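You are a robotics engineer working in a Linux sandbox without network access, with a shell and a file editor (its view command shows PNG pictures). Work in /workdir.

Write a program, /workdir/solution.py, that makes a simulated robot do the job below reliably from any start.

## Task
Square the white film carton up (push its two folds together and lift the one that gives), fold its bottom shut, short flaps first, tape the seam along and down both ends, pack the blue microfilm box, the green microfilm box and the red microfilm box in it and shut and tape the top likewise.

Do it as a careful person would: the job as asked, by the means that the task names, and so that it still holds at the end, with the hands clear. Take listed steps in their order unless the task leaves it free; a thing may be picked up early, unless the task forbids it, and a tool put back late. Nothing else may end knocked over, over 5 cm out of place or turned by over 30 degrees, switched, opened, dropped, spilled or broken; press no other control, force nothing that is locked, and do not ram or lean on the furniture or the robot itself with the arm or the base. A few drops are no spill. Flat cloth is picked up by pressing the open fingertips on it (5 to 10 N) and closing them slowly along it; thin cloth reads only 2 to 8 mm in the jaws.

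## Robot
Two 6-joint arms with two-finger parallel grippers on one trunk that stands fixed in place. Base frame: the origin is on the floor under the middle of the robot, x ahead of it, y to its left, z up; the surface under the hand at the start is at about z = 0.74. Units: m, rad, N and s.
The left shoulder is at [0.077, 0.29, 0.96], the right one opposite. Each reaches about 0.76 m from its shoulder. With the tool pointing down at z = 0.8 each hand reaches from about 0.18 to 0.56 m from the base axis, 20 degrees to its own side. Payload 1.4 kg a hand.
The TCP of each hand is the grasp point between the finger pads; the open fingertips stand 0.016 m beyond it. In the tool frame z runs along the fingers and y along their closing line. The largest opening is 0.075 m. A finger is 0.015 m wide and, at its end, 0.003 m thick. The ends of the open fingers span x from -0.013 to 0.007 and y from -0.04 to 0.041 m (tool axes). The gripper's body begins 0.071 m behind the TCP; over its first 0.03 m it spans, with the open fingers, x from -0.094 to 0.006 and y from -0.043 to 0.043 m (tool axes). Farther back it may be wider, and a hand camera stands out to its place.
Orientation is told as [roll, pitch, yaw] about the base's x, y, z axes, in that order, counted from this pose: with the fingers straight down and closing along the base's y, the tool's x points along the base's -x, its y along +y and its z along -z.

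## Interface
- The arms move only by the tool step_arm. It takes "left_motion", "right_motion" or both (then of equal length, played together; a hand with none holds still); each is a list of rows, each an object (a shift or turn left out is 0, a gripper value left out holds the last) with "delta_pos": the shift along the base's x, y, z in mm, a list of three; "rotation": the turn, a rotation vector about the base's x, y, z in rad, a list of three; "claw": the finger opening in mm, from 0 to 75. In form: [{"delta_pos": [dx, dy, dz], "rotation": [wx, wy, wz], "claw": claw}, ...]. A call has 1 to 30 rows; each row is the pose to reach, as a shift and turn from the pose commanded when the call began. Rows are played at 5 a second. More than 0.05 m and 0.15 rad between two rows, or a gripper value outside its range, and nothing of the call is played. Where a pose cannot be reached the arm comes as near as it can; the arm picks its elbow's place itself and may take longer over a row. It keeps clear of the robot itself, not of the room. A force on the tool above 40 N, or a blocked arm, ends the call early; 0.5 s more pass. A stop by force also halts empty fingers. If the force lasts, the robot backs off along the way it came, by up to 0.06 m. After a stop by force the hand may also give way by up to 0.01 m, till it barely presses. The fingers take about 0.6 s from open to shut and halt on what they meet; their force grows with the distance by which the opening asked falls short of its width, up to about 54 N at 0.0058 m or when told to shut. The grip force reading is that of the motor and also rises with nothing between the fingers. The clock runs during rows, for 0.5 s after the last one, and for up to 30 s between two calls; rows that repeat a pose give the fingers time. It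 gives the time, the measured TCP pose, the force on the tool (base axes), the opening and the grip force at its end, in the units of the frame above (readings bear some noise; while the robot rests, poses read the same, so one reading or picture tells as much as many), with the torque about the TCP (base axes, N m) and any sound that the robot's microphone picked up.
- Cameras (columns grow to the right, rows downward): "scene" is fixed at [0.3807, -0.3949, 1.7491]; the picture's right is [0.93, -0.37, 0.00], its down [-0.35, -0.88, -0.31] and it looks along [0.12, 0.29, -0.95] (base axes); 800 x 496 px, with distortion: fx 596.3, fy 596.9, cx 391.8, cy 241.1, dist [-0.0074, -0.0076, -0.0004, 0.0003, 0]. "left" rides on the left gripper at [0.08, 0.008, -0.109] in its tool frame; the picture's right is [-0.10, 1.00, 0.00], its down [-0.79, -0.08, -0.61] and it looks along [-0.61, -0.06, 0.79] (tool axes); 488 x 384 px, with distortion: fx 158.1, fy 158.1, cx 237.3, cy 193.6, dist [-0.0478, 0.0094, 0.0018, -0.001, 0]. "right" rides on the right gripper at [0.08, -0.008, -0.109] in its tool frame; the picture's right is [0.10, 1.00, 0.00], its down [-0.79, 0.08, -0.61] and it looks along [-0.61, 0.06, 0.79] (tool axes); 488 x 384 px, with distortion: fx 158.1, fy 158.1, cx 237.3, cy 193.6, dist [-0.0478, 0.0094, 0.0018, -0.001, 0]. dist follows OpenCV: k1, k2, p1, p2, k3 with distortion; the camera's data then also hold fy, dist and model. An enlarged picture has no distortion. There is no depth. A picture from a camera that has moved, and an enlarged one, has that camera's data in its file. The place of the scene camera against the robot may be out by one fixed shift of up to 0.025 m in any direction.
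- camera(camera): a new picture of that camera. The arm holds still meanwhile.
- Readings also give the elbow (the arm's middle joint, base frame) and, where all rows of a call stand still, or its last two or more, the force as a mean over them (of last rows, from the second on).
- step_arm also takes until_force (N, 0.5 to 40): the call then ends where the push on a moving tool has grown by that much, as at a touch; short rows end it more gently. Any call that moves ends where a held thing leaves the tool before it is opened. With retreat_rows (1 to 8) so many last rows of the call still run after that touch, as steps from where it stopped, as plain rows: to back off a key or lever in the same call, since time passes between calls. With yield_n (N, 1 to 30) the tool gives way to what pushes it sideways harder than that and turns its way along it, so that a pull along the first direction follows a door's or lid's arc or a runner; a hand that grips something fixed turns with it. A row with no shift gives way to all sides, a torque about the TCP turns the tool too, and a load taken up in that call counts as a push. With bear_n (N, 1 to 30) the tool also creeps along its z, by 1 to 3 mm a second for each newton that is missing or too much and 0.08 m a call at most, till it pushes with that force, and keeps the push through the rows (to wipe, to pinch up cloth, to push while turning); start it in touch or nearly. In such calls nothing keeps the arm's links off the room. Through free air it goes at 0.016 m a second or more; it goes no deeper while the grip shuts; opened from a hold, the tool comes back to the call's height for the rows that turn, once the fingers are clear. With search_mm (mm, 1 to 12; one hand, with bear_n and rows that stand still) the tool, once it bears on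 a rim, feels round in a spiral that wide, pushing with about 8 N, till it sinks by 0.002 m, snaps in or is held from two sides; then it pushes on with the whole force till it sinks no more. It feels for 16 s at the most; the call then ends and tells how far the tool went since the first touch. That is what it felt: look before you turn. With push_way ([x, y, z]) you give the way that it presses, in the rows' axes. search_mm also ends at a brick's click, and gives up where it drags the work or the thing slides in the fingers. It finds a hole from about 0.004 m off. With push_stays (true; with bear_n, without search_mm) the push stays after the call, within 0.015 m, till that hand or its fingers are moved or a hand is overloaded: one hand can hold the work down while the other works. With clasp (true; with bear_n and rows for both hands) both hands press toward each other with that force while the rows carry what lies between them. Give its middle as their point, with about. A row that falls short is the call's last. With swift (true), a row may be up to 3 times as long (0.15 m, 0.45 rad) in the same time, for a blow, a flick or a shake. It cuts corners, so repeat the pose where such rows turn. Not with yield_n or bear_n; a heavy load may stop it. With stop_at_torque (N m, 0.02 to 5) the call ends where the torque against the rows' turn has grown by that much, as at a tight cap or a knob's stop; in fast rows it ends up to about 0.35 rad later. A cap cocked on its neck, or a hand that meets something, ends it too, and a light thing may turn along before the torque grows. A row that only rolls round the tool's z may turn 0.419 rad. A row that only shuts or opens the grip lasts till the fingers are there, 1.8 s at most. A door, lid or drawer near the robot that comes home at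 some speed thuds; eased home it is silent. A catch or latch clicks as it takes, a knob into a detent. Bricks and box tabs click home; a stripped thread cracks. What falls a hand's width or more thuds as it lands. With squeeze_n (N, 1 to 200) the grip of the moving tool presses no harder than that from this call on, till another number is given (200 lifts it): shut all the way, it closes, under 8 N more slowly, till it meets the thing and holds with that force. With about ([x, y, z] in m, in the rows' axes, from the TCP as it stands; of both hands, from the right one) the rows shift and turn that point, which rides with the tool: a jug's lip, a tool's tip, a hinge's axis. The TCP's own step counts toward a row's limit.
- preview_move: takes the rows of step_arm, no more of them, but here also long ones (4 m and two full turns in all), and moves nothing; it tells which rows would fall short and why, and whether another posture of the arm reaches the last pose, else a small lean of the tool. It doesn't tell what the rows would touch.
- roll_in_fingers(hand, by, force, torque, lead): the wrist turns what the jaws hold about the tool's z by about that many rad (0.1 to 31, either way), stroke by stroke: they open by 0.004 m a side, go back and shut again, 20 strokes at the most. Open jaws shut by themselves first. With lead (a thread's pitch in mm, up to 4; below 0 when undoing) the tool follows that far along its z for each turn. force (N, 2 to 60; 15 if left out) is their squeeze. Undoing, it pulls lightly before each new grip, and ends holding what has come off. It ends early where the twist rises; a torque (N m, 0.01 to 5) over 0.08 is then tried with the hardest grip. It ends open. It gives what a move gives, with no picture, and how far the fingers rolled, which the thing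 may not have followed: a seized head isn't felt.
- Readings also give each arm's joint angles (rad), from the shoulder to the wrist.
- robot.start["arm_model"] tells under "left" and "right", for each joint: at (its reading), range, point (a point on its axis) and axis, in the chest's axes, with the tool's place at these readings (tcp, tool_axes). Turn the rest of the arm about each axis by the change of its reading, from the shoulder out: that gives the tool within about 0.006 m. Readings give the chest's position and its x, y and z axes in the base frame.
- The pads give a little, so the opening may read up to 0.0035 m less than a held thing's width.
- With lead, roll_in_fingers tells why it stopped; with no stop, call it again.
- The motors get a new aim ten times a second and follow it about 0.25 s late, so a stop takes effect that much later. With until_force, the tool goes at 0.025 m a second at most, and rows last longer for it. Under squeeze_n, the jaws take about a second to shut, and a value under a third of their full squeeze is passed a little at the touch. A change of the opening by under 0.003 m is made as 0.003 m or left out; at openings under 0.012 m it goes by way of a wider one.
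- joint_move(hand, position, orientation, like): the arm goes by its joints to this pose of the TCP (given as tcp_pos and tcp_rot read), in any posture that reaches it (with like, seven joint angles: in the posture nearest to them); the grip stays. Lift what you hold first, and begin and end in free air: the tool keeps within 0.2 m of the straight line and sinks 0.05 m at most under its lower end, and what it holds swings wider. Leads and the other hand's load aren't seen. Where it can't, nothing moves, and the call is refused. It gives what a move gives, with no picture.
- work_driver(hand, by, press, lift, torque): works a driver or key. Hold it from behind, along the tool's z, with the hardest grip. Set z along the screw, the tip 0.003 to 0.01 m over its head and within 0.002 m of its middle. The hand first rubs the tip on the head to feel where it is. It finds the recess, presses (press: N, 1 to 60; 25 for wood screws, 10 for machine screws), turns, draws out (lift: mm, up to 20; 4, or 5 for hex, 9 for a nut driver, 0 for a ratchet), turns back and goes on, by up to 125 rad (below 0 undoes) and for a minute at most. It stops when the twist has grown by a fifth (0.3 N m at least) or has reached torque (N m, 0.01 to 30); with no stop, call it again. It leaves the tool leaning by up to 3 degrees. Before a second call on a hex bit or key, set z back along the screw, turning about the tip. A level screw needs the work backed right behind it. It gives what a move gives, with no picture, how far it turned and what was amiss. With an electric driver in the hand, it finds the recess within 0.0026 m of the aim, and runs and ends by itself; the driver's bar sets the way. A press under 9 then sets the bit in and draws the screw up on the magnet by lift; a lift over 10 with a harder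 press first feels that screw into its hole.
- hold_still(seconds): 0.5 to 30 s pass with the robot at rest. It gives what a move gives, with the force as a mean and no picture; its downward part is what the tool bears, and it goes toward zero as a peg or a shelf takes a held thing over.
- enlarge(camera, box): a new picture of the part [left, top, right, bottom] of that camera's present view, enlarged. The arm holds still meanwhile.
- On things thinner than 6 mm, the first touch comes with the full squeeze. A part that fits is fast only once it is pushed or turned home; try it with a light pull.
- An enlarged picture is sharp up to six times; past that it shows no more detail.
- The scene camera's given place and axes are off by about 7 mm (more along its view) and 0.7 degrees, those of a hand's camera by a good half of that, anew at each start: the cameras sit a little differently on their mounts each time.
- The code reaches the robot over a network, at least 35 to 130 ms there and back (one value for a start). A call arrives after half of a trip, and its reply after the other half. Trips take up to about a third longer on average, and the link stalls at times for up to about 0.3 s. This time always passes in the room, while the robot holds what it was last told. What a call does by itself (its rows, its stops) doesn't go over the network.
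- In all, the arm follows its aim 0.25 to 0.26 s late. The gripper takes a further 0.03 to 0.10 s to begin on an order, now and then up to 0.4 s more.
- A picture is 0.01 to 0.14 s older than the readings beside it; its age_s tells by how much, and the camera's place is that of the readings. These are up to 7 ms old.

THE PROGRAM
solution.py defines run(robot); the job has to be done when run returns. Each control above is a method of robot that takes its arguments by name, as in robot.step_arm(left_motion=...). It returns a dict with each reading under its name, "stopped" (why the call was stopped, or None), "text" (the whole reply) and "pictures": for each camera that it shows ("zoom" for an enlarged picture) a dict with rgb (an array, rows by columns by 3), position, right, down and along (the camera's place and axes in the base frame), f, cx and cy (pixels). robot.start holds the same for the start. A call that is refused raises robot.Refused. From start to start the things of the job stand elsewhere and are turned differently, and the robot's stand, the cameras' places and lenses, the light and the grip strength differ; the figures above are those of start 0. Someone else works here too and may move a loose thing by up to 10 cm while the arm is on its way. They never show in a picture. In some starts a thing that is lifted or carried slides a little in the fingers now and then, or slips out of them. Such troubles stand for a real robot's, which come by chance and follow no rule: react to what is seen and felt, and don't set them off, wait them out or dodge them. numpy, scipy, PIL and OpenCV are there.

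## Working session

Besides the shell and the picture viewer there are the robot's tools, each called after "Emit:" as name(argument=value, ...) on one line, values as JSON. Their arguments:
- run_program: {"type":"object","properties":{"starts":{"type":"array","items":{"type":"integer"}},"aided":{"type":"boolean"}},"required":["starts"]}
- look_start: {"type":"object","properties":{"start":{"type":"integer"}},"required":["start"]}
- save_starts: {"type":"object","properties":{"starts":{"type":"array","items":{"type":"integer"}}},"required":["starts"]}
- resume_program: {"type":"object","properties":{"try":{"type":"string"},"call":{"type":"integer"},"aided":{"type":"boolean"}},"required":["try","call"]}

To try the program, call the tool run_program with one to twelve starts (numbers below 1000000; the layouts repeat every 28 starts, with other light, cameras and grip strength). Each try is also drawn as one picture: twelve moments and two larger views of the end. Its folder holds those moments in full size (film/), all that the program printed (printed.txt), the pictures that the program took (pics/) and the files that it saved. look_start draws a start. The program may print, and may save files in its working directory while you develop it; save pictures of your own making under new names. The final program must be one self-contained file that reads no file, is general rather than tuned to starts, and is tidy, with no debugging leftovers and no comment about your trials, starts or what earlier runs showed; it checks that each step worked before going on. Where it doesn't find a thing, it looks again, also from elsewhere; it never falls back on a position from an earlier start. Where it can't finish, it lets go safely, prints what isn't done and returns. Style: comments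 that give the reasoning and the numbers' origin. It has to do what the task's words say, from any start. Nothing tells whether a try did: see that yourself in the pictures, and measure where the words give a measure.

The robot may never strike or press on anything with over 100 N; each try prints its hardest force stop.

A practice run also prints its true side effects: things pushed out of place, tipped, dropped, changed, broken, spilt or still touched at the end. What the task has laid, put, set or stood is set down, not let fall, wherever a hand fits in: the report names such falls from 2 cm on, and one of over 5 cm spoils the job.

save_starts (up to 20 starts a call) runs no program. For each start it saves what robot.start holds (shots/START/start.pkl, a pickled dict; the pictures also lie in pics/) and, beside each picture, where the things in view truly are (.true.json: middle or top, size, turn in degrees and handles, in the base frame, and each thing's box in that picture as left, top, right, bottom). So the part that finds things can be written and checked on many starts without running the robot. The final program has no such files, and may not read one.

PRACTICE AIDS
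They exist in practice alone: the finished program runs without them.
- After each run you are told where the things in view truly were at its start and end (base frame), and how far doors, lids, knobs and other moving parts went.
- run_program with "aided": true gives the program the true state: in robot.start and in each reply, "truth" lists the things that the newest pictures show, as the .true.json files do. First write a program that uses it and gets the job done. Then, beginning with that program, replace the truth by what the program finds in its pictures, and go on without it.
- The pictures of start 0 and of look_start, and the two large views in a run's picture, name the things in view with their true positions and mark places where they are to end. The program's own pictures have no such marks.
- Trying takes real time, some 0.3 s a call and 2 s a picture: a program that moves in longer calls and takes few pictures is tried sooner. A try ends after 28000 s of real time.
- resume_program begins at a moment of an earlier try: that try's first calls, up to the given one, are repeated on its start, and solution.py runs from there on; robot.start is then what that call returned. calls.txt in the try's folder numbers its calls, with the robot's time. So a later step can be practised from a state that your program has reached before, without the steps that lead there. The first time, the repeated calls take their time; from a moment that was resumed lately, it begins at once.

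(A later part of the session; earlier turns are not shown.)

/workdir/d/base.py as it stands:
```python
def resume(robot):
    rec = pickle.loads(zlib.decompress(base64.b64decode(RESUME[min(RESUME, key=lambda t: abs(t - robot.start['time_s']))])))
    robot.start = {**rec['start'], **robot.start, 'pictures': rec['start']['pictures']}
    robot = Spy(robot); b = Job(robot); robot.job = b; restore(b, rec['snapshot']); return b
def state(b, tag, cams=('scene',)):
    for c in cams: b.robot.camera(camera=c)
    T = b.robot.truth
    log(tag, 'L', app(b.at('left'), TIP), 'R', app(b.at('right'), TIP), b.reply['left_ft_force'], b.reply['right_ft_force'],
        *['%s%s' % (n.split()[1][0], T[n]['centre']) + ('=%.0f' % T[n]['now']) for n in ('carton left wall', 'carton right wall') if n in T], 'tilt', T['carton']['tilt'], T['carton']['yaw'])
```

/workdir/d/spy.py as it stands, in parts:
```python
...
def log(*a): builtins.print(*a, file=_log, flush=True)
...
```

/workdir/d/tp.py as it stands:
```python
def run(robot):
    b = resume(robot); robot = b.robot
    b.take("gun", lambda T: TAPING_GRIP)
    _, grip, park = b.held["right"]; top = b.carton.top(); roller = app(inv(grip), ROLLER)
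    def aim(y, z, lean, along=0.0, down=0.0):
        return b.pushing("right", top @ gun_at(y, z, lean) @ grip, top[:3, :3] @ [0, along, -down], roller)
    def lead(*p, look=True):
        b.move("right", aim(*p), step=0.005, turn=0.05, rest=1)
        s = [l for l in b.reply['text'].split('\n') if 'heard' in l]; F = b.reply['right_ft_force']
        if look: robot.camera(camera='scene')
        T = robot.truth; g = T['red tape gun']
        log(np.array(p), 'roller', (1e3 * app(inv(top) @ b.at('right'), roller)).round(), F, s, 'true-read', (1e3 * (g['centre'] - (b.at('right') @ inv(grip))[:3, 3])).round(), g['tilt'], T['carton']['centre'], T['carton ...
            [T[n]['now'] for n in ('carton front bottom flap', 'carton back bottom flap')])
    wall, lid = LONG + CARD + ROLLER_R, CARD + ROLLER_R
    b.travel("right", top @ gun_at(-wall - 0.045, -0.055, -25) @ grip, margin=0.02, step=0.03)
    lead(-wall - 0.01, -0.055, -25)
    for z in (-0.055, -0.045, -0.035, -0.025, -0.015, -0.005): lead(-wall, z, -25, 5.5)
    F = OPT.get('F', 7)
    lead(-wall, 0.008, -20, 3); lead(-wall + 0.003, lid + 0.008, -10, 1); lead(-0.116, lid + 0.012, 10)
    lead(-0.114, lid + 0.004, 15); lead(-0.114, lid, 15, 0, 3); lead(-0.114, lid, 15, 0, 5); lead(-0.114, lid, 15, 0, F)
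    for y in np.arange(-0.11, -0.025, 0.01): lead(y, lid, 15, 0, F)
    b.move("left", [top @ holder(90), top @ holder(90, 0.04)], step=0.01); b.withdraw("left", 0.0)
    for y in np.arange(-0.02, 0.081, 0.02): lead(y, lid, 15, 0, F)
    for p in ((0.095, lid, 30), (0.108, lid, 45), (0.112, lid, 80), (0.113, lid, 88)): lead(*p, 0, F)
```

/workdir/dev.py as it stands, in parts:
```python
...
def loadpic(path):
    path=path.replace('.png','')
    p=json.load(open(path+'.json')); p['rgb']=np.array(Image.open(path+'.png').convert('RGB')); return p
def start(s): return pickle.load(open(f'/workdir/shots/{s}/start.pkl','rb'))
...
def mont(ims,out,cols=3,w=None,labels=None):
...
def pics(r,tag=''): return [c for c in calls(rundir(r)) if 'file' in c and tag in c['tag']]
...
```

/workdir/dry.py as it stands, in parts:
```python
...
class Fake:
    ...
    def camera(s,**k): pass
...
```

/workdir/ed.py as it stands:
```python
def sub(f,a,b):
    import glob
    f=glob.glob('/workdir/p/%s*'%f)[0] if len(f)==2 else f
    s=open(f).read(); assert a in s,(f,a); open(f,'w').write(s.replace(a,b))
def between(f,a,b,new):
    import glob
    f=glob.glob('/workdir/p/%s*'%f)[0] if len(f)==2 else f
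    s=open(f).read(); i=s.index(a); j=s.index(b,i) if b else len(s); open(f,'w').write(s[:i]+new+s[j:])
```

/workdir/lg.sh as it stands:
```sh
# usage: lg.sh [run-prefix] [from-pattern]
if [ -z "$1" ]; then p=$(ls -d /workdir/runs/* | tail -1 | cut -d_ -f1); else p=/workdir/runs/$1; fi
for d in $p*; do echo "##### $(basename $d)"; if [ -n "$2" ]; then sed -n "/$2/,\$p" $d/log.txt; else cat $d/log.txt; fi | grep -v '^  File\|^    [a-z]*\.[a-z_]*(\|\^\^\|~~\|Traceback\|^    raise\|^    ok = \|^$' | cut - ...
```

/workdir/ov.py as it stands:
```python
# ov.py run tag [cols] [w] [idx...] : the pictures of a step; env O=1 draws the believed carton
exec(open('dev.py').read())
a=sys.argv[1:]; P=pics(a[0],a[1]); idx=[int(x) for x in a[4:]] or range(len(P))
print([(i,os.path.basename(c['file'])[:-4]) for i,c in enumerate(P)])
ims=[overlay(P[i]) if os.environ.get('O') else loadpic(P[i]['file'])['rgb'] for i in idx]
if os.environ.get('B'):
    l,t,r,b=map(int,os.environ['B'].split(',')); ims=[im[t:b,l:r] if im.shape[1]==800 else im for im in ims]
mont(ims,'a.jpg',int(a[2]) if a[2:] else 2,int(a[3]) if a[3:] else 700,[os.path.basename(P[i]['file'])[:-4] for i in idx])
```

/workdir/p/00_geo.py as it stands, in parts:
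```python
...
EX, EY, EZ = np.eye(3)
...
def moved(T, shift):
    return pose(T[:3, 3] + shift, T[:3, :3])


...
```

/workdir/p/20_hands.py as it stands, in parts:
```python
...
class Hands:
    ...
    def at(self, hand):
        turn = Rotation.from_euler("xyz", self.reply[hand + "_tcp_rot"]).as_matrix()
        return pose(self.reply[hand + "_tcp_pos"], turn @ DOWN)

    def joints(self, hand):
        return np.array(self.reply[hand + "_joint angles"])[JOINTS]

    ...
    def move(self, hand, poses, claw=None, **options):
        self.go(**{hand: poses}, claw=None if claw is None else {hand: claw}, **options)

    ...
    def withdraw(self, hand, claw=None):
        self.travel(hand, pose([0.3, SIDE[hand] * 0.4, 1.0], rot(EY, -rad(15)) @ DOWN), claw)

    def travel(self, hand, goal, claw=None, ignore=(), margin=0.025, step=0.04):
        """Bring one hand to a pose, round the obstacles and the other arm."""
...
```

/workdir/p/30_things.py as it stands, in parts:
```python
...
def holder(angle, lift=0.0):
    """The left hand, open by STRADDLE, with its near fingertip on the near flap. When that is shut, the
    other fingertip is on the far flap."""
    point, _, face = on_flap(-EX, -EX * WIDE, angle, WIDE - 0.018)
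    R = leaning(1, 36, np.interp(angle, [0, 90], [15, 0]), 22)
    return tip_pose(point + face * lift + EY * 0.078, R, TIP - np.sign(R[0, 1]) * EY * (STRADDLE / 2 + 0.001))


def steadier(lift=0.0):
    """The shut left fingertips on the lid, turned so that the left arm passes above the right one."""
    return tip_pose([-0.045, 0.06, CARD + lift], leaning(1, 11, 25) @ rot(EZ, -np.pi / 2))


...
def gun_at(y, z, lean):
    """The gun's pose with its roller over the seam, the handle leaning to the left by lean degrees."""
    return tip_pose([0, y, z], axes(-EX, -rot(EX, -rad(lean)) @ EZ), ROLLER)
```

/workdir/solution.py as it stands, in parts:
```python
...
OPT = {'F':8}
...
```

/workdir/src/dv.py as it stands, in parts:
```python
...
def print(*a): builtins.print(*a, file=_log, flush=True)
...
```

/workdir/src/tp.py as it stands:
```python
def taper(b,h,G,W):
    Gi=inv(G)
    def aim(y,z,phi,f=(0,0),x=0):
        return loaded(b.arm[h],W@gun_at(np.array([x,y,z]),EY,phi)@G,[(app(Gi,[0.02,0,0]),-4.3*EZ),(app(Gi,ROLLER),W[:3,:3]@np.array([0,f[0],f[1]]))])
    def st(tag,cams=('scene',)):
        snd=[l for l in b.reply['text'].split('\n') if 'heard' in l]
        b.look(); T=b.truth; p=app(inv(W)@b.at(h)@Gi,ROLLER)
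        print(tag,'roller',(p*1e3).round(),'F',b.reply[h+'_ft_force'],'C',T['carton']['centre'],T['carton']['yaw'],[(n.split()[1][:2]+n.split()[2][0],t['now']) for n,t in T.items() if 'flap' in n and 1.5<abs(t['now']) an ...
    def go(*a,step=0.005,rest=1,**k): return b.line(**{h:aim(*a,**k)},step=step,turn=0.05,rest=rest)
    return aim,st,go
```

Emit:
resume_program(try="067_start0", call=176, aided=true)

```text
start 0: the program ran to its end; ended at 501 s after 75 calls; force stops 0; side effects: film tape gun is still touched; picture: runs/069_start0/film.png
truly, at the start (base frame, m): blue microfilm box middle [0.567, 0.081, 0.789], turned -43.0 degrees; white film carton inside top [0.431, -0.14, 0.828], turned -84.0 degrees; green microfilm box middle [0.513, 0.218, 0.789], turned -129.0 degrees; red microfilm box middle [0.404, 0.153, 0.789], turned 63.0 degrees; white film carton left bottom flap middle [0.382, -0.11, 0.749], turned to 0.0 degrees (shut 90.0, open 0.0); white film carton front bottom flap middle [0.382, -0.146, 0.742], turned to 0.0 degrees (shut 90.0, open 0.0); white film carton left wall middle [0.479, -0.1, 0.749], turned to 2.0 degrees (shut 90.0, open 0.0); white film carton back bottom flap middle [0.4, -0.314, 0.752], turned to 0.0 degrees (shut 90.0, open 0.0); white film carton back wall middle [0.5, -0.304, 0.752], turned to 178.0 degrees (shut 90.0, open 0.0); white film carton left top flap middle [0.576, -0.09, 0.749], turned to 0.0 degrees (shut 90.0, open 0.0); white film carton front top flap middle [0.583, -0.124, 0.742], turned to 0.0 degrees (shut 90.0, open 0.0); white film carton back top flap middle [0.601, -0.293, 0.752], turned to 0.0 degrees (shut 90.0, open 0.0)
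truly, at the end (base frame, m): white film carton middle [0.351, -0.142, 0.884], turned -95.0 degrees; blue microfilm box middle [0.515, 0.351, 0.789], turned 86.0 degrees; white film carton inside top [0.438, -0.149, 0.936], turned -95.0 degrees; green microfilm box middle [0.343, 0.347, 0.789], turned -92.0 degrees; red microfilm box middle [0.421, 0.344, 0.789], turned 86.0 degrees; red tape gun middle [0.437, 0.101, 1.005], turned -95.0 degrees; white film carton left wall middle [0.448, -0.025, 0.884], turned to 91.6 degrees (shut 90.0, open 0.0); white film carton left bottom flap middle [0.446, -0.069, 0.938], turned to 89.7 degrees (shut 90.0, open 0.0); white film carton left top flap middle [0.448, -0.025, 0.786], turned to 0.0 degrees (shut 90.0, open 0.0); white film carton back bottom flap middle [0.482, -0.148, 0.945], turned to 86.3 degrees (shut 90.0, open 0.0); white film carton front bottom flap middle [0.394, -0.146, 0.942], turned to 90.0 degrees (shut 90.0, open 0.0); white film carton back wall middle [0.525, -0.151, 0.884], turned to 88.4 degrees (shut 90.0, open 0.0); white film carton front top flap middle [0.354, -0.143, 0.783], turned to 4.1 degrees (shut 90.0, open 0.0); white film carton right bottom flap middle [0.43, -0.225, 0.938], turned to 89.7 degrees (shut 90.0, open 0.0); white film carton right wall middle [0.428, -0.268, 0.884], turned to 91.6 degrees (shut 90.0, open 0.0)
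truly, parts that move: white film carton left bottom flap turns from 90 (shut) to 0 (open) degrees: 0 at the start, 0 to 90 on the way, 89.7 at the end; white film carton front bottom flap turns from 90 (shut) to 0 (open) degrees: 0 at the start, 0 to 90.3 on the way, 90 at the end; white film carton left wall turns from 90 (shut) to 0 (open) degrees: 2 at the start, 2 to 91.6 on the way, 91.6 at the end; white film carton back bottom flap turns from 90 (shut) to 0 (open) degrees: 0 at the start, 0 to 88.9 on the way, 86.3 at the end; white film carton back wall turns from 90 (shut) to 0 (open) degrees: 178 at the start, 88.4 to 178 on the way, 88.4 at the end; white film carton left top flap turns from 90 (shut) to 0 (open) degrees: 0 at the start, 0 to 0 on the way, 0 at the end; white film carton front top flap turns from 90 (shut) to 0 (open) degrees: 0 at the start, -7.7 to 4.1 on the way, 4.1 at the end; white film carton back top flap turns from 90 (shut) to 0 (open) degrees: 0 at the start, 0 to 0 on the way, 0 at the end
```

```bash
cd /workdir && sh lg.sh | grep -v "^      "; B=240,60,600,400 python3 ov.py 069 "" 4 400 10 14 18 23 24 26 27 28 29 30 32 33 >/dev/null
```

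```text
##### 069_start0
    take gun [ 0.36  -0.66   0.611] [ 0.355 -0.661  0.623]
    width 0.0217
[ -0.146  -0.055 -25.   ] roller [  -1. -147.  -56.] [2.4, -1.3, -4.4] [] true-read [-2.  1. -6.] 89 [0.351, -0.148, 0.884] -92.0 [90.3, 88.6]
[ -0.136  -0.055 -25.      5.5  ] roller [  -1. -135.  -55.] [-1.7, -5.8, -2.5] ['heard: rip'] true-read [-3. -2. -6.] 89 [0.351, -0.148, 0.884] -92.0 [90.3, 88.6]
[ -0.136  -0.045 -25.      5.5  ] roller [  -2. -135.  -48.] [-0.1, -5.3, -6.9] [] true-read [-2. -3. -6.] 89 [0.351, -0.148, 0.884] -92.0 [90.3, 88.6]
[ -0.136  -0.035 -25.      5.5  ] roller [  -1. -135.  -37.] [1.1, -5.4, -6.4] [] true-read [-3. -3. -6.] 89 [0.351, -0.148, 0.884] -92.0 [90.3, 88.6]
[ -0.136  -0.025 -25.      5.5  ] roller [  -1. -135.  -27.] [-0.3, -5.0, -6.4] ['heard: rip'] true-read [-2. -2. -6.] 89 [0.351, -0.148, 0.884] -92.0 [90.3, 88.6]
[ -0.136  -0.015 -25.      5.5  ] roller [  -2. -135.  -17.] [0.9, -5.1, -7.2] [] true-read [-3. -2. -6.] 89 [0.351, -0.148, 0.884] -92.0 [90.3, 88.6]
[ -0.136  -0.005 -25.      5.5  ] roller [  -3. -135.   -8.] [0.3, -4.2, -6.8] ['heard: rip'] true-read [-3. -2. -7.] 89 [0.351, -0.148, 0.884] -92.0 [90.3, 88.6]
[ -0.136   0.008 -20.      3.   ] roller [  -1. -133.    9.] [-0.7, -3.5, -5.2] [] true-read [-3. -1. -7.] 89 [0.351, -0.148, 0.884] -92.0 [90.3, 88.6]
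[ -0.133   0.024 -10.      1.   ] roller [  -3. -125.   24.] [0.5, -0.1, -5.7] [] true-read [-5.  0. -7.] 88 [0.351, -0.148, 0.884] -92.0 [90.3, 88.6]
[-0.116  0.028 10.   ] roller [  -4. -115.   24.] [-0.8, -1.7, -5.2] [] true-read [-6. -0. -6.] 88 [0.351, -0.148, 0.884] -92.0 [90.3, 88.5]
[-0.114  0.02  15.   ] roller [  -2. -114.   21.] [-5.6, -2.8, -4.5] [] true-read [-5. -0. -6.] 88 [0.351, -0.148, 0.884] -92.0 [90.3, 88.8]
[-0.114  0.016 15.     0.     3.   ] roller [   1. -115.   19.] [-0.1, 0.6, 2.7] [] true-read [-6.  0. -4.] 89 [0.355, -0.149, 0.884] -92.0 [90.3, 88.9]
[-0.114  0.016 15.     0.     5.   ] roller [   1. -116.   19.] [-1.0, -0.7, 3.7] [] true-read [-5.  0. -4.] 89 [0.355, -0.149, 0.884] -92.0 [90.3, 88.8]
[-0.114  0.016 15.     0.     8.   ] roller [   1. -115.   18.] [-0.9, -0.7, 6.0] [] true-read [-5. -0. -4.] 89 [0.356, -0.149, 0.884] -92.0 [90.3, 88.7]
[-0.11   0.016 15.     0.     8.   ] roller [   1. -114.   18.] [-1.1, -1.7, 3.2] [] true-read [-6. -1. -4.] 89 [0.356, -0.149, 0.884] -92.0 [90.3, 88.6]
[-0.1    0.016 15.     0.     8.   ] roller [   1. -107.   18.] [-2.9, -1.7, 3.3] [] true-read [-5. -1. -3.] 89 [0.356, -0.149, 0.884] -92.0 [90.3, 88.2]
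[-0.09   0.016 15.     0.     8.   ] roller [  1. -98.  17.] [-1.3, -3.4, 4.6] [] true-read [-5. -2. -4.] 89 [0.357, -0.149, 0.883] -92.0 [90.3, 87.9]
[-0.08   0.016 15.     0.     8.   ] roller [  1. -87.  17.] [-1.3, -1.4, 5.5] [] true-read [-6. -1. -4.] 89 [0.358, -0.149, 0.883] -92.0 [90.3, 87.3]
[-0.07   0.016 15.     0.     8.   ] roller [  0. -77.  17.] [-2.1, -1.5, 3.1] [] true-read [-6. -1. -3.] 89 [0.358, -0.149, 0.883] -92.0 [90.3, 87.2]
[-0.06   0.016 15.     0.     8.   ] roller [  1. -67.  17.] [-2.0, -1.8, 5.8] [] true-read [-6. -2. -3.] 89 [0.358, -0.149, 0.883] -92.0 [90.3, 87.1]
[-0.05   0.016 15.     0.     8.   ] roller [  1. -57.  17.] [-1.8, -3.4, 3.3] [] true-read [-6. -2. -3.] 89 [0.358, -0.149, 0.883] -92.0 [90.3, 87.2]
[-0.04   0.016 15.     0.     8.   ] roller [  1. -47.  17.] [-2.3, -2.4, 5.4] [] true-read [-6. -1. -3.] 89 [0.358, -0.149, 0.883] -92.0 [90.3, 87.1]
[-0.03   0.016 15.     0.     8.   ] roller [  1. -39.  17.] [-1.5, -2.3, 2.5] [] true-read [-6. -1. -3.] 89 [0.358, -0.149, 0.883] -92.0 [90.3, 87.1]
[-0.02   0.016 15.     0.     8.   ] roller [ -2. -34.  17.] [-1.8, -3.2, 2.9] [] true-read [-6. -2. -3.] 89 [0.359, -0.144, 0.884] -95.0 [90.3, 84.8]
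[ 0.     0.016 15.     0.     8.   ] roller [ -3. -14.  17.] [-1.2, -2.5, 3.5] ['heard: snap'] true-read [-6. -3. -3.] 89 [0.357, -0.143, 0.884] -95.0 [90.3, 84.8]
[ 0.02   0.016 15.     0.     8.   ] roller [-3.  2. 17.] [-2.9, -3.6, 4.0] [] true-read [-6. -3. -3.] 89 [0.357, -0.143, 0.884] -95.0 [90.3, 84.7]
[ 0.04   0.016 15.     0.     8.   ] roller [-2. 22. 17.] [-2.1, -2.6, 2.5] [] true-read [-6. -2. -3.] 89 [0.357, -0.143, 0.884] -95.0 [90.3, 84.7]
[ 0.06   0.016 15.     0.     8.   ] roller [-2. 42. 17.] [-3.5, -2.9, 3.3] [] true-read [-6. -3. -3.] 89 [0.357, -0.143, 0.884] -95.0 [90.3, 84.7]
[ 0.08   0.016 15.     0.     8.   ] roller [-2. 61. 17.] [-2.5, -4.7, 4.6] [] true-read [-5. -3. -3.] 89 [0.356, -0.143, 0.884] -95.0 [90.3, 84.7]
[ 0.095  0.016 30.     0.     8.   ] roller [-4. 81. 17.] [-2.1, -4.5, 2.9] [] true-read [-6. -1. -2.] 88 [0.352, -0.143, 0.884] -95.0 [90.3, 83.8]
[ 0.108  0.016 45.     0.     8.   ] roller [ -3. 101.  16.] [0.4, -1.9, 1.7] [] true-read [-6. -1. -4.] 88 [0.352, -0.143, 0.884] -95.0 [90.0, 84.4]
[ 0.112  0.016 80.     0.     8.   ] roller [ -3. 111.  14.] [-1.7, -6.1, 3.3] [] true-read [-5.  0. -5.] 88 [0.351, -0.142, 0.884] -95.0 [90.0, 86.0]
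[ 0.113  0.016 88.     0.     8.   ] roller [ -2. 112.  14.] [-0.3, 2.2, 2.6] [] true-read [-6.  1. -5.] 88 [0.351, -0.142, 0.884] -95.0 [90.0, 86.3]
```

View /workdir/v/a.jpg

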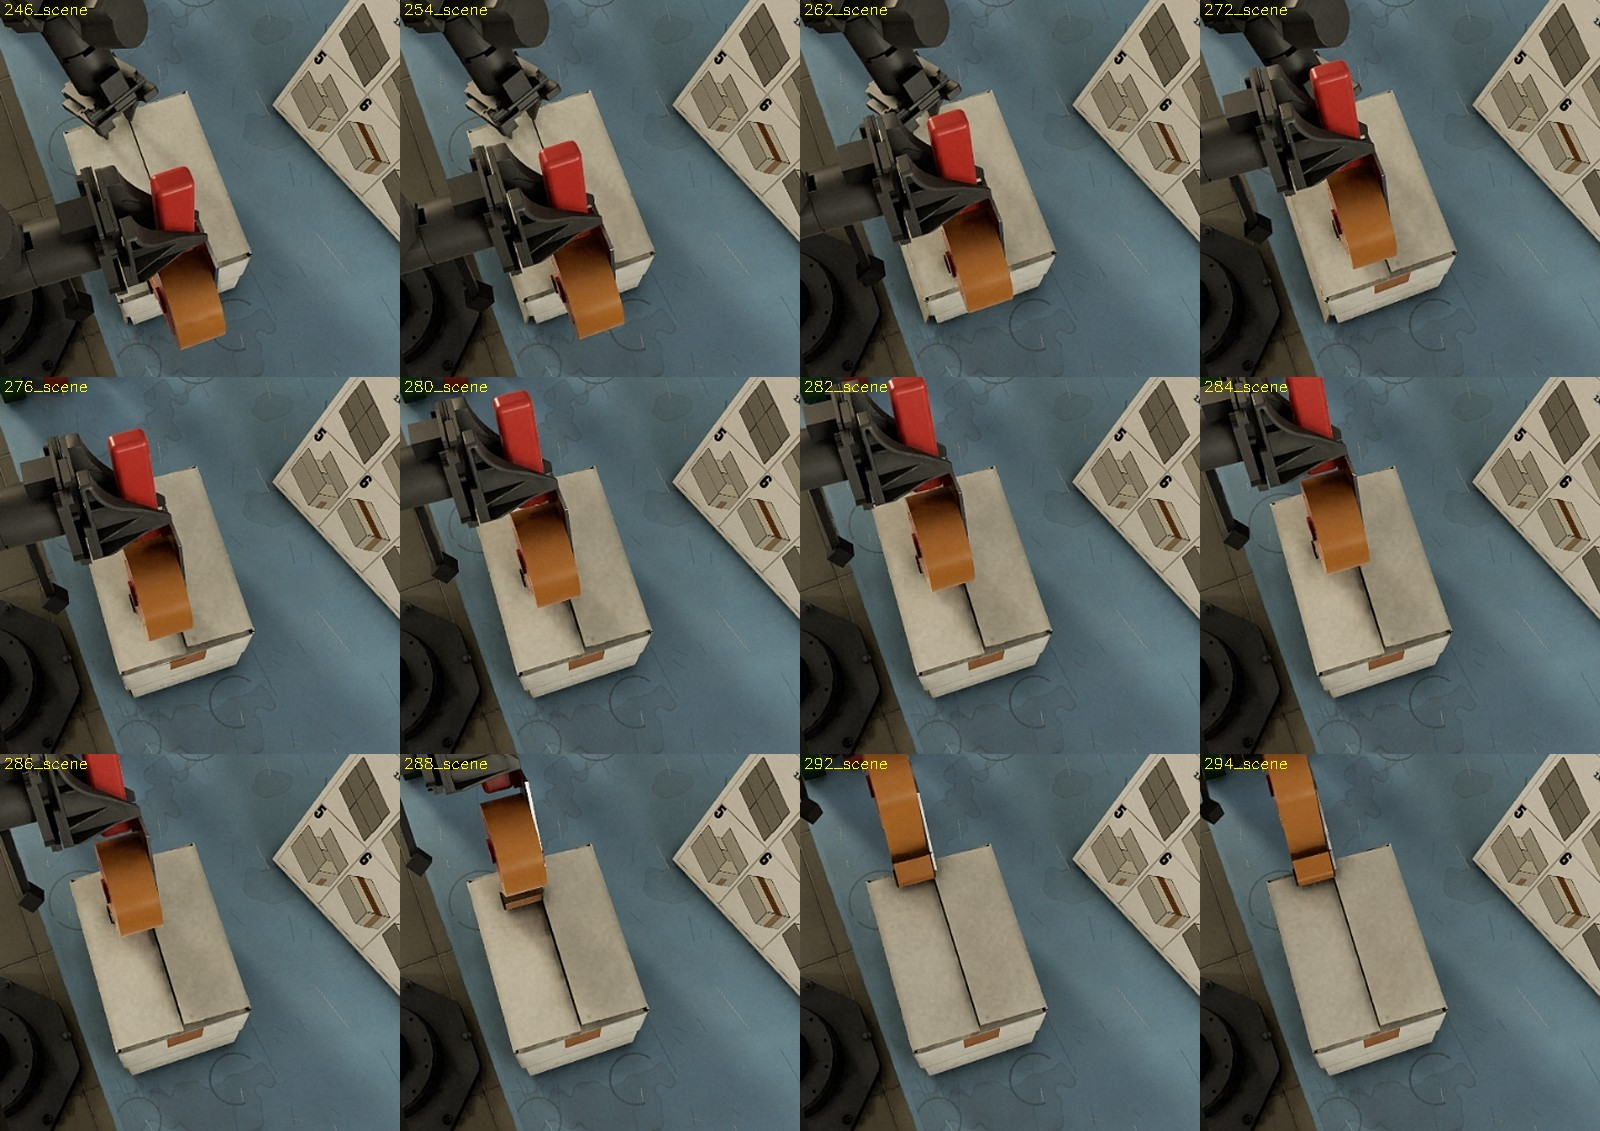

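```bash
cd /workdir && python3 - <<'E'
from ed import *
sub('d/tp.py','top @ gun_at(y, z, lean) @ grip','top @ moved(gun_at(y, z, lean), X * EX) @ grip')
sub('d/tp.py',"if look: robot.camera(camera='scene')","if look: robot.camera(camera='scene'); look > 1 and robot.camera(camera='left')")
sub('d/tp.py','    lead(-wall - 0.01, -0.055, -25)\n','    X = 0.005; lead(-wall - 0.01, -0.055, -25)\n')
between('d/tp.py','    for z in (-0.055','    F = OPT','    for z in (-0.055, -0.005): lead(-wall, z, -25, 5.5)\n')
between('d/tp.py','    lead(-wall, 0.008','    b.move("left"','''    lead(-wall, 0.008, -20, 3); X = OPT['X']; lead(-wall + 0.003, lid + 0.008, -10, 1, look=2); lead(-0.112, lid + 0.012, 10, look=2)
    lead(-0.112, lid + 0.004, 15); lead(-0.112, lid, 15, 0, 3); lead(-0.112, lid, 15, 0, F, look=2)
    for y in np.arange(-0.10, -0.025, 0.01): lead(y, lid, 15, 0, F, look=2)
''')
E
RES="067_start0 8" OPT="{'F':6,'X':0.016}" python3 mk.py d/base.py d/tp.py
```

```text
resume 067_start0 call 176 taping the bottom 417.1 417.1
```

Emit:
resume_program(try="067_start0", call=176, aided=true)

```text
start 0: the program ran to its end; ended at 495 s after 74 calls; force stops 0; side effects: film tape gun is still touched; picture: runs/070_start0/film.png
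truly, at the start (base frame, m): blue microfilm box middle [0.567, 0.081, 0.789], turned -43.0 degrees; white film carton inside top [0.431, -0.14, 0.828], turned -84.0 degrees; green microfilm box middle [0.513, 0.218, 0.789], turned -129.0 degrees; red microfilm box middle [0.404, 0.153, 0.789], turned 63.0 degrees; white film carton left bottom flap middle [0.382, -0.11, 0.749], turned to 0.0 degrees (shut 90.0, open 0.0); white film carton front bottom flap middle [0.382, -0.146, 0.742], turned to 0.0 degrees (shut 90.0, open 0.0); white film carton left wall middle [0.479, -0.1, 0.749], turned to 2.0 degrees (shut 90.0, open 0.0); white film carton back bottom flap middle [0.4, -0.314, 0.752], turned to 0.0 degrees (shut 90.0, open 0.0); white film carton back wall middle [0.5, -0.304, 0.752], turned to 178.0 degrees (shut 90.0, open 0.0); white film carton left top flap middle [0.576, -0.09, 0.749], turned to 0.0 degrees (shut 90.0, open 0.0); white film carton front top flap middle [0.583, -0.124, 0.742], turned to 0.0 degrees (shut 90.0, open 0.0); white film carton back top flap middle [0.601, -0.293, 0.752], turned to 0.0 degrees (shut 90.0, open 0.0)
truly, at the end (base frame, m): white film carton middle [0.344, -0.148, 0.884], turned -92.0 degrees; blue microfilm box middle [0.515, 0.351, 0.789], turned 86.0 degrees; white film carton inside top [0.43, -0.151, 0.936], turned -92.0 degrees; green microfilm box middle [0.343, 0.347, 0.789], turned -92.0 degrees; red microfilm box middle [0.421, 0.344, 0.789], turned 86.0 degrees; red tape gun middle [0.456, 0.101, 1.006], turned -94.0 degrees; white film carton left wall middle [0.435, -0.028, 0.884], turned to 91.1 degrees (shut 90.0, open 0.0); white film carton left bottom flap middle [0.434, -0.071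, 0.938], turned to 90.0 degrees (shut 90.0, open 0.0); white film carton left top flap middle [0.435, -0.028, 0.786], turned to 0.0 degrees (shut 90.0, open 0.0); white film carton back bottom flap middle [0.474, -0.15, 0.942], turned to 90.3 degrees (shut 90.0, open 0.0); white film carton front bottom flap middle [0.387, -0.15, 0.942], turned to 90.2 degrees (shut 90.0, open 0.0); white film carton back wall middle [0.517, -0.151, 0.884], turned to 88.9 degrees (shut 90.0, open 0.0); white film carton front top flap middle [0.346, -0.148, 0.783], turned to 2.7 degrees (shut 90.0, open 0.0); white film carton right bottom flap middle [0.427, -0.228, 0.938], turned to 90.0 degrees (shut 90.0, open 0.0); white film carton right wall middle [0.426, -0.272, 0.884], turned to 91.1 degrees (shut 90.0, open 0.0)
truly, parts that move: white film carton left bottom flap turns from 90 (shut) to 0 (open) degrees: 0 at the start, 0 to 90 on the way, 90 at the end; white film carton front bottom flap turns from 90 (shut) to 0 (open) degrees: 0 at the start, 0 to 90.3 on the way, 90.2 at the end; white film carton left wall turns from 90 (shut) to 0 (open) degrees: 2 at the start, 2 to 91.1 on the way, 91.1 at the end; white film carton back bottom flap turns from 90 (shut) to 0 (open) degrees: 0 at the start, 0 to 90.3 on the way, 90.3 at the end; white film carton back wall turns from 90 (shut) to 0 (open) degrees: 178 at the start, 88.9 to 178 on the way, 88.9 at the end; white film carton left top flap turns from 90 (shut) to 0 (open) degrees: 0 at the start, 0 to 0 on the way, 0 at the end; white film carton front top flap turns from 90 (shut) to 0 (open) degrees: 0 at the start, -3.4 to 2.7 on the way, 2.7 at the end; white film carton back top flap turns from 90 (shut) to 0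 (open) degrees: 0 at the start, 0 to 0 on the way, 0 at the end
```

```bash
cd /workdir && sh lg.sh | grep -v "^      "; B=240,60,600,400 python3 ov.py 070 "" 4 400 5 6 8 12 18 28 27 31 33 35 37 38
```

```text
##### 070_start0
    take gun [ 0.36  -0.66   0.611] [ 0.355 -0.661  0.623]
    width 0.0217
[ -0.146  -0.055 -25.   ] roller [   5. -146.  -55.] [2.4, -1.6, -4.6] [] true-read [-2.  1. -6.] 89 [0.351, -0.148, 0.884] -92.0 [90.3, 88.6]
[ -0.136  -0.055 -25.      5.5  ] roller [   5. -135.  -55.] [1.2, -6.4, -3.5] [] true-read [-1. -2. -6.] 90 [0.351, -0.148, 0.884] -92.0 [90.3, 88.6]
[ -0.136  -0.005 -25.      5.5  ] roller [   3. -135.   -7.] [0.5, -3.5, -6.5] ['heard: rip, rip'] true-read [-2. -2. -6.] 89 [0.351, -0.148, 0.884] -92.0 [90.3, 88.6]
[ -0.136   0.008 -20.      3.   ] roller [   5. -132.   10.] [1.3, -2.7, -1.3] [] true-read [-2. -1. -6.] 90 [0.351, -0.148, 0.884] -92.0 [90.3, 88.6]
[ -0.133   0.024 -10.      1.   ] roller [  12. -125.   24.] [0.8, -0.8, -1.9] [] true-read [-4. -0. -8.] 88 [0.351, -0.148, 0.884] -92.0 [90.3, 88.6]
[-0.112  0.028 10.   ] roller [  16. -111.   28.] [-2.3, -1.9, -5.2] [] true-read [-5. -0. -7.] 88 [0.351, -0.148, 0.884] -92.0 [90.3, 88.5]
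[-0.112  0.02  15.   ] roller [  17. -111.   23.] [-3.5, -1.1, -4.5] [] true-read [-5. -0. -6.] 89 [0.351, -0.148, 0.884] -92.0 [90.3, 89.0]
[-0.112  0.016 15.     0.     3.   ] roller [  18. -111.   20.] [1.1, 0.3, 1.5] ['heard: rip'] true-read [-5.  0. -5.] 89 [0.351, -0.148, 0.884] -92.0 [90.3, 90.3]
[-0.112  0.016 15.     0.     6.   ] roller [  18. -111.   19.] [-1.1, -0.4, -0.4] [] true-read [-5. -0. -4.] 89 [0.351, -0.148, 0.884] -92.0 [90.3, 90.3]
[-0.1    0.016 15.     0.     6.   ] roller [  18. -103.   19.] [0.1, -1.0, 3.5] [] true-read [-4. -1. -4.] 89 [0.351, -0.148, 0.884] -92.0 [90.3, 90.3]
[-0.09   0.016 15.     0.     6.   ] roller [ 17. -93.  19.] [-1.2, -1.6, 0.7] ['heard: rip'] true-read [-5. -1. -4.] 89 [0.351, -0.148, 0.884] -92.0 [90.3, 90.3]
[-0.08   0.016 15.     0.     6.   ] roller [ 18. -81.  19.] [-1.4, -1.9, 1.2] [] true-read [-5. -1. -4.] 89 [0.351, -0.148, 0.884] -92.0 [90.3, 90.3]
[-0.07   0.016 15.     0.     6.   ] roller [ 18. -72.  19.] [-1.6, -1.1, 0.4] ['heard: rip'] true-read [-5. -2. -4.] 89 [0.351, -0.149, 0.884] -92.0 [90.3, 90.3]
[-0.06   0.016 15.     0.     6.   ] roller [ 17. -62.  19.] [-1.4, -2.3, -0.6] [] true-read [-4. -2. -4.] 89 [0.351, -0.149, 0.884] -92.0 [90.3, 90.3]
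[-0.05   0.016 15.     0.     6.   ] roller [ 17. -51.  19.] [-2.4, -1.8, 1.4] ['heard: rip'] true-read [-5. -1. -4.] 89 [0.351, -0.149, 0.884] -92.0 [90.3, 90.3]
[-0.04   0.016 15.     0.     6.   ] roller [ 18. -42.  19.] [-1.6, -2.4, 1.2] [] true-read [-5. -1. -4.] 89 [0.351, -0.149, 0.884] -92.0 [90.3, 90.3]
[-0.03   0.016 15.     0.     6.   ] roller [ 18. -33.  19.] [-2.1, -2.1, 1.7] ['heard: rip'] true-read [-5. -1. -4.] 89 [0.351, -0.149, 0.884] -92.0 [90.3, 90.3]
[-0.02   0.016 15.     0.     6.   ] roller [ 20. -22.  19.] [-1.1, -1.8, 2.2] [] true-read [-4. -2. -4.] 90 [0.347, -0.148, 0.884] -92.0 [90.3, 90.3]
[ 0.     0.016 15.     0.     6.   ] roller [19. -2. 19.] [-0.9, -1.6, 2.1] ['heard: rip'] true-read [-4. -2. -4.] 89 [0.346, -0.148, 0.884] -92.0 [90.3, 90.3]
[ 0.02   0.016 15.     0.     6.   ] roller [18. 19. 19.] [-1.6, -2.4, 2.3] ['heard: rip'] true-read [-5. -2. -4.] 89 [0.345, -0.148, 0.884] -92.0 [90.3, 90.3]
[ 0.04   0.016 15.     0.     6.   ] roller [17. 37. 19.] [-0.7, -2.4, 2.2] ['heard: rip'] true-read [-4. -2. -4.] 89 [0.345, -0.148, 0.884] -92.0 [90.3, 90.3]
[ 0.06   0.016 15.     0.     6.   ] roller [17. 56. 19.] [-2.6, -3.4, 0.3] ['heard: rip'] true-read [-5. -2. -3.] 89 [0.345, -0.148, 0.884] -92.0 [90.3, 90.3]
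[ 0.08   0.016 15.     0.     6.   ] roller [17. 77. 19.] [-0.9, -2.8, 1.9] ['heard: rip'] true-read [-5. -2. -3.] 89 [0.345, -0.148, 0.884] -92.0 [90.2, 90.3]
[ 0.095  0.016 30.     0.     6.   ] roller [15. 90. 18.] [-3.7, -4.1, 0.4] ['heard: rip'] true-read [-5. -1. -3.] 89 [0.344, -0.148, 0.884] -92.0 [90.2, 90.3]
[ 0.108  0.016 45.     0.     6.   ] roller [ 15. 104.  17.] [-1.3, -5.0, 0.4] [] true-read [-5. -1. -4.] 88 [0.344, -0.148, 0.884] -92.0 [90.2, 90.3]
[ 0.112  0.016 80.     0.     6.   ] roller [ 15. 111.  15.] [1.5, 1.1, 1.7] ['heard: rip, rip, rip'] true-read [-5.  1. -5.] 88 [0.344, -0.148, 0.884] -92.0 [90.2, 90.3]
[ 0.113  0.016 88.     0.     6.   ] roller [ 15. 112.  15.] [0.9, 2.5, 2.0] [] true-read [-4.  1. -5.] 88 [0.344, -0.148, 0.884] -92.0 [90.2, 90.3]
[(0, '220_right'), (1, '228_scene'), (2, '230_scene'), (3, '232_scene'), (4, '234_scene'), (5, '236_scene'), (6, '237_left'), (7, '239_scene'), (8, '240_left'), (9, '242_scene'), (10, '244_scene'), (11, '246_scene'), (12, '247_left'), (13, '249_scene'), (14, '250_left'), (15, '252_scene'), (16, '253_left'), (17, '255_scene'), (18, '256_left'), (19, '258_scene'), (20, '259_left'), (21, '261_scene'), (22, '262_left'), (23, '264_scene'), (24, '265_left'), (25, '267_scene'), (26, '268_left'), (27, '270_scene'), (28, '271_left'), (29, '275_scene'), (30, '277_scene'), (31, '279_scene'), (32, '281_scene'), (33, '283_scene'), (34, '285_scene'), (35, '287_scene'), (36, '289_scene'), (37, '291_scene'), (38, '293_scene')]
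```

View /workdir/v/a.jpg

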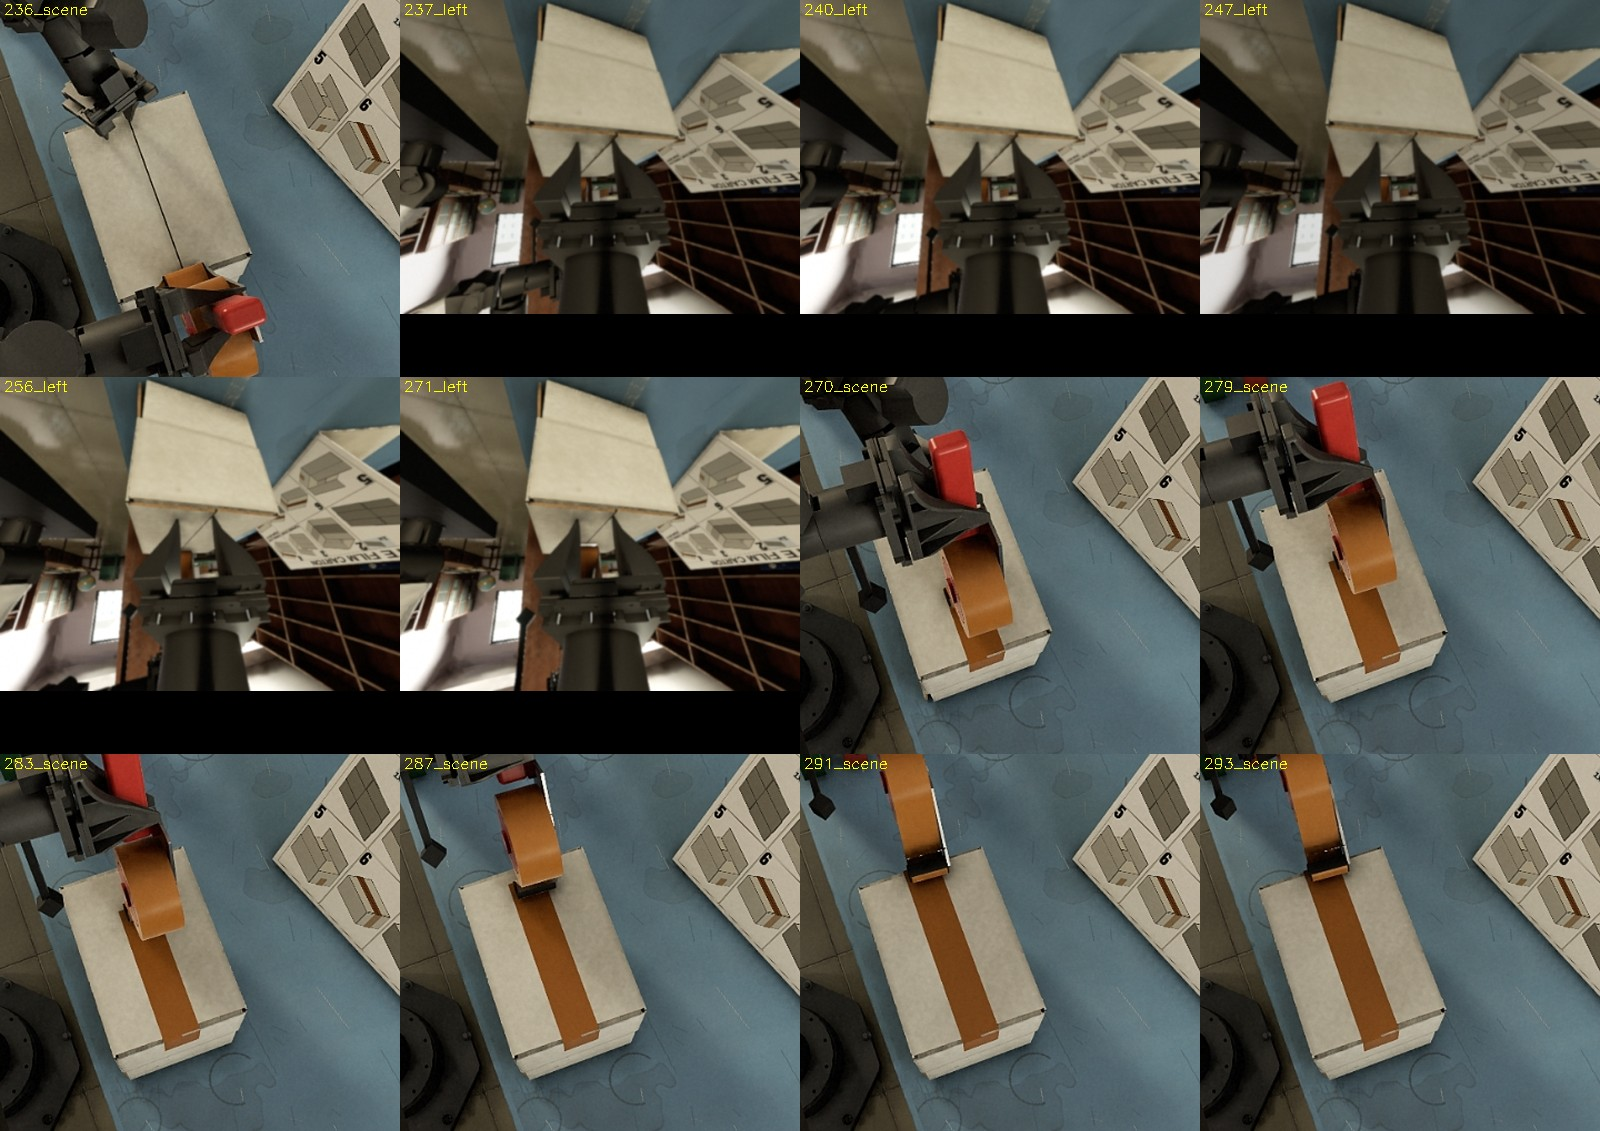

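```bash
cd /workdir && python3 - <<'E'
exec(open('dev.py').read())
print([tuple(np.round(start(s)['pictures']['scene']['position'],2).tolist()) for s in range(28)])
a=pics('069')[-1]; b=pics('070')[-1]
mont([loadpic(c['file'])['rgb'][260:380,330:510] for c in (a,b)]+[loadpic(c['file'])['rgb'][110:230,290:470] for c in (a,b)],'a.jpg',2,720)
E
```

```text
[(0.38, -0.39, 1.75), (0.26, 0.4, 2.15), (0.28, -0.28, 1.83), (0.15, -0.68, 1.48), (0.26, 0.29, 1.81), (0.26, 0.03, 1.84), (0.33, -0.07, 1.85), (0.1, 0.18, 2.18), (0.25, -0.19, 1.85), (0.2, 0.27, 2.17), (0.27, -0.55, 2.05), (0.31, -0.35, 1.84), (0.06, 0.06, 2.1), (0.36, 0.08, 1.87), (0.28, 0.24, 1.84), (0.06, 0.08, 2.2), (0.13, -0.33, 2.07), (0.15, 0.22, 1.81), (0.15, 0.15, 2.17), (0.34, -0.57, 1.68), (0.15, -0.15, 2.08), (-0.11, 0.04, 2.19), (0.07, 0.51, 1.68), (0.17, -0.56, 1.53), (0.13, 0.46, 2.13), (0.33, 0.23, 1.83), (0.0, 0.11, 2.11), (0.29, -0.1, 1.85)]
```

View /workdir/v/a.jpg

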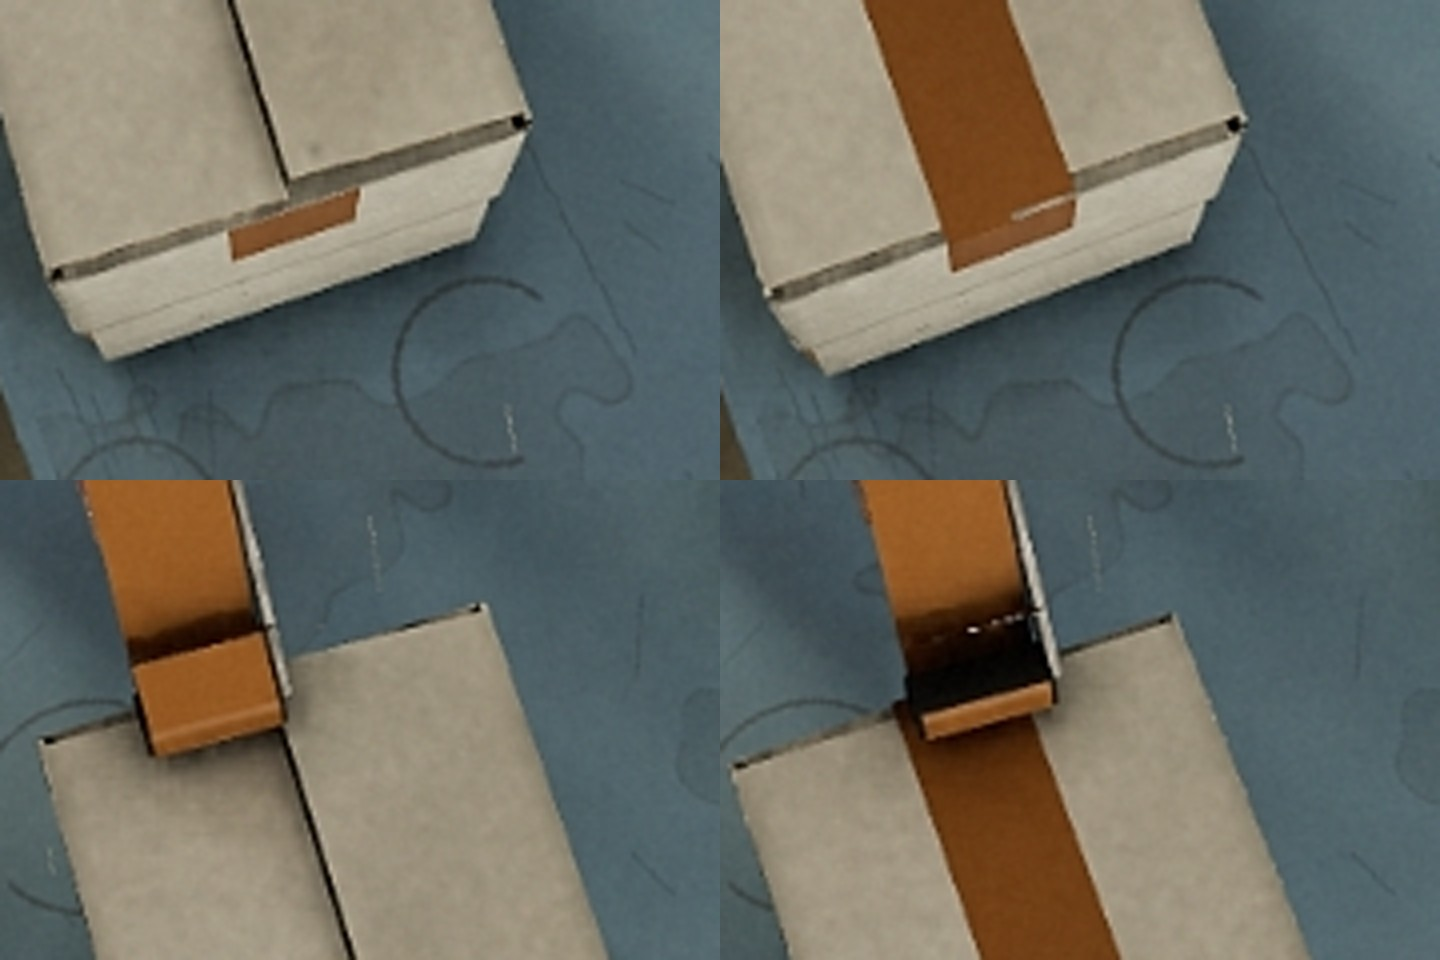

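```bash
cd /workdir && python3 - <<'E'
from ed import *
between('d/tp.py','    lead(-wall, 0.008',None,'''    lead(-wall, 0.008, -20, 3); X = 0.014; lead(-wall + 0.003, lid + 0.008, -10, 1); lead(-0.112, lid + 0.012, 10)
    lead(-0.112, lid + 0.004, 15); lead(-0.112, lid, 15, 0, F); lead(-0.07, lid, 15, 0, F)
    b.move("left", [top @ holder(90), top @ holder(90, 0.04)], step=0.01); b.withdraw("left", 0.0)
    y = -0.07
    for dx in (0.008, 0.013, 0.018, -0.011, -0.016, -0.021):
        log('--- dx', dx)
        for X in (0.014 + dx, 0.014):
            b.move('right', [aim(y, lid + 0.012, 15)], step=0.008, rest=1); b.move('right', [aim(y, lid + 0.002, 15), aim(y, lid, 15, 0, F)], step=0.005)
            lead(y + 0.024, lid, 15, 0, F); ok = 'rip' in b.reply['text']
            b.move('right', [aim(y + 0.024, lid + 0.002, 15), aim(y + 0.024, lid + 0.012, 15)], step=0.008)
            if ok: break
        y += 0.024
    X = 0.012
    b.move('right', [aim(y, lid + 0.012, 15)], step=0.008, rest=1); b.move('right', [aim(y, lid + 0.002, 15), aim(y, lid, 15, 0, F)], step=0.005)
    for p in ((0.09, lid, 20), (0.1, lid, 30), (0.108, lid, 45), (0.112, lid, 60), (0.112, lid, 75), (0.113, lid, 88)): lead(*p, 0, F)
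    log(b.at('right'), b.joints('right'))
    b.travel("left", top @ steadier(0.03), margin=0.018)
    robot.camera(camera='left')
''')
E
RES="067_start0 8" OPT="{'F':6,'X':0.016}" python3 mk.py d/base.py d/tp.py
```

```text
resume 067_start0 call 176 taping the bottom 417.1 417.1
```

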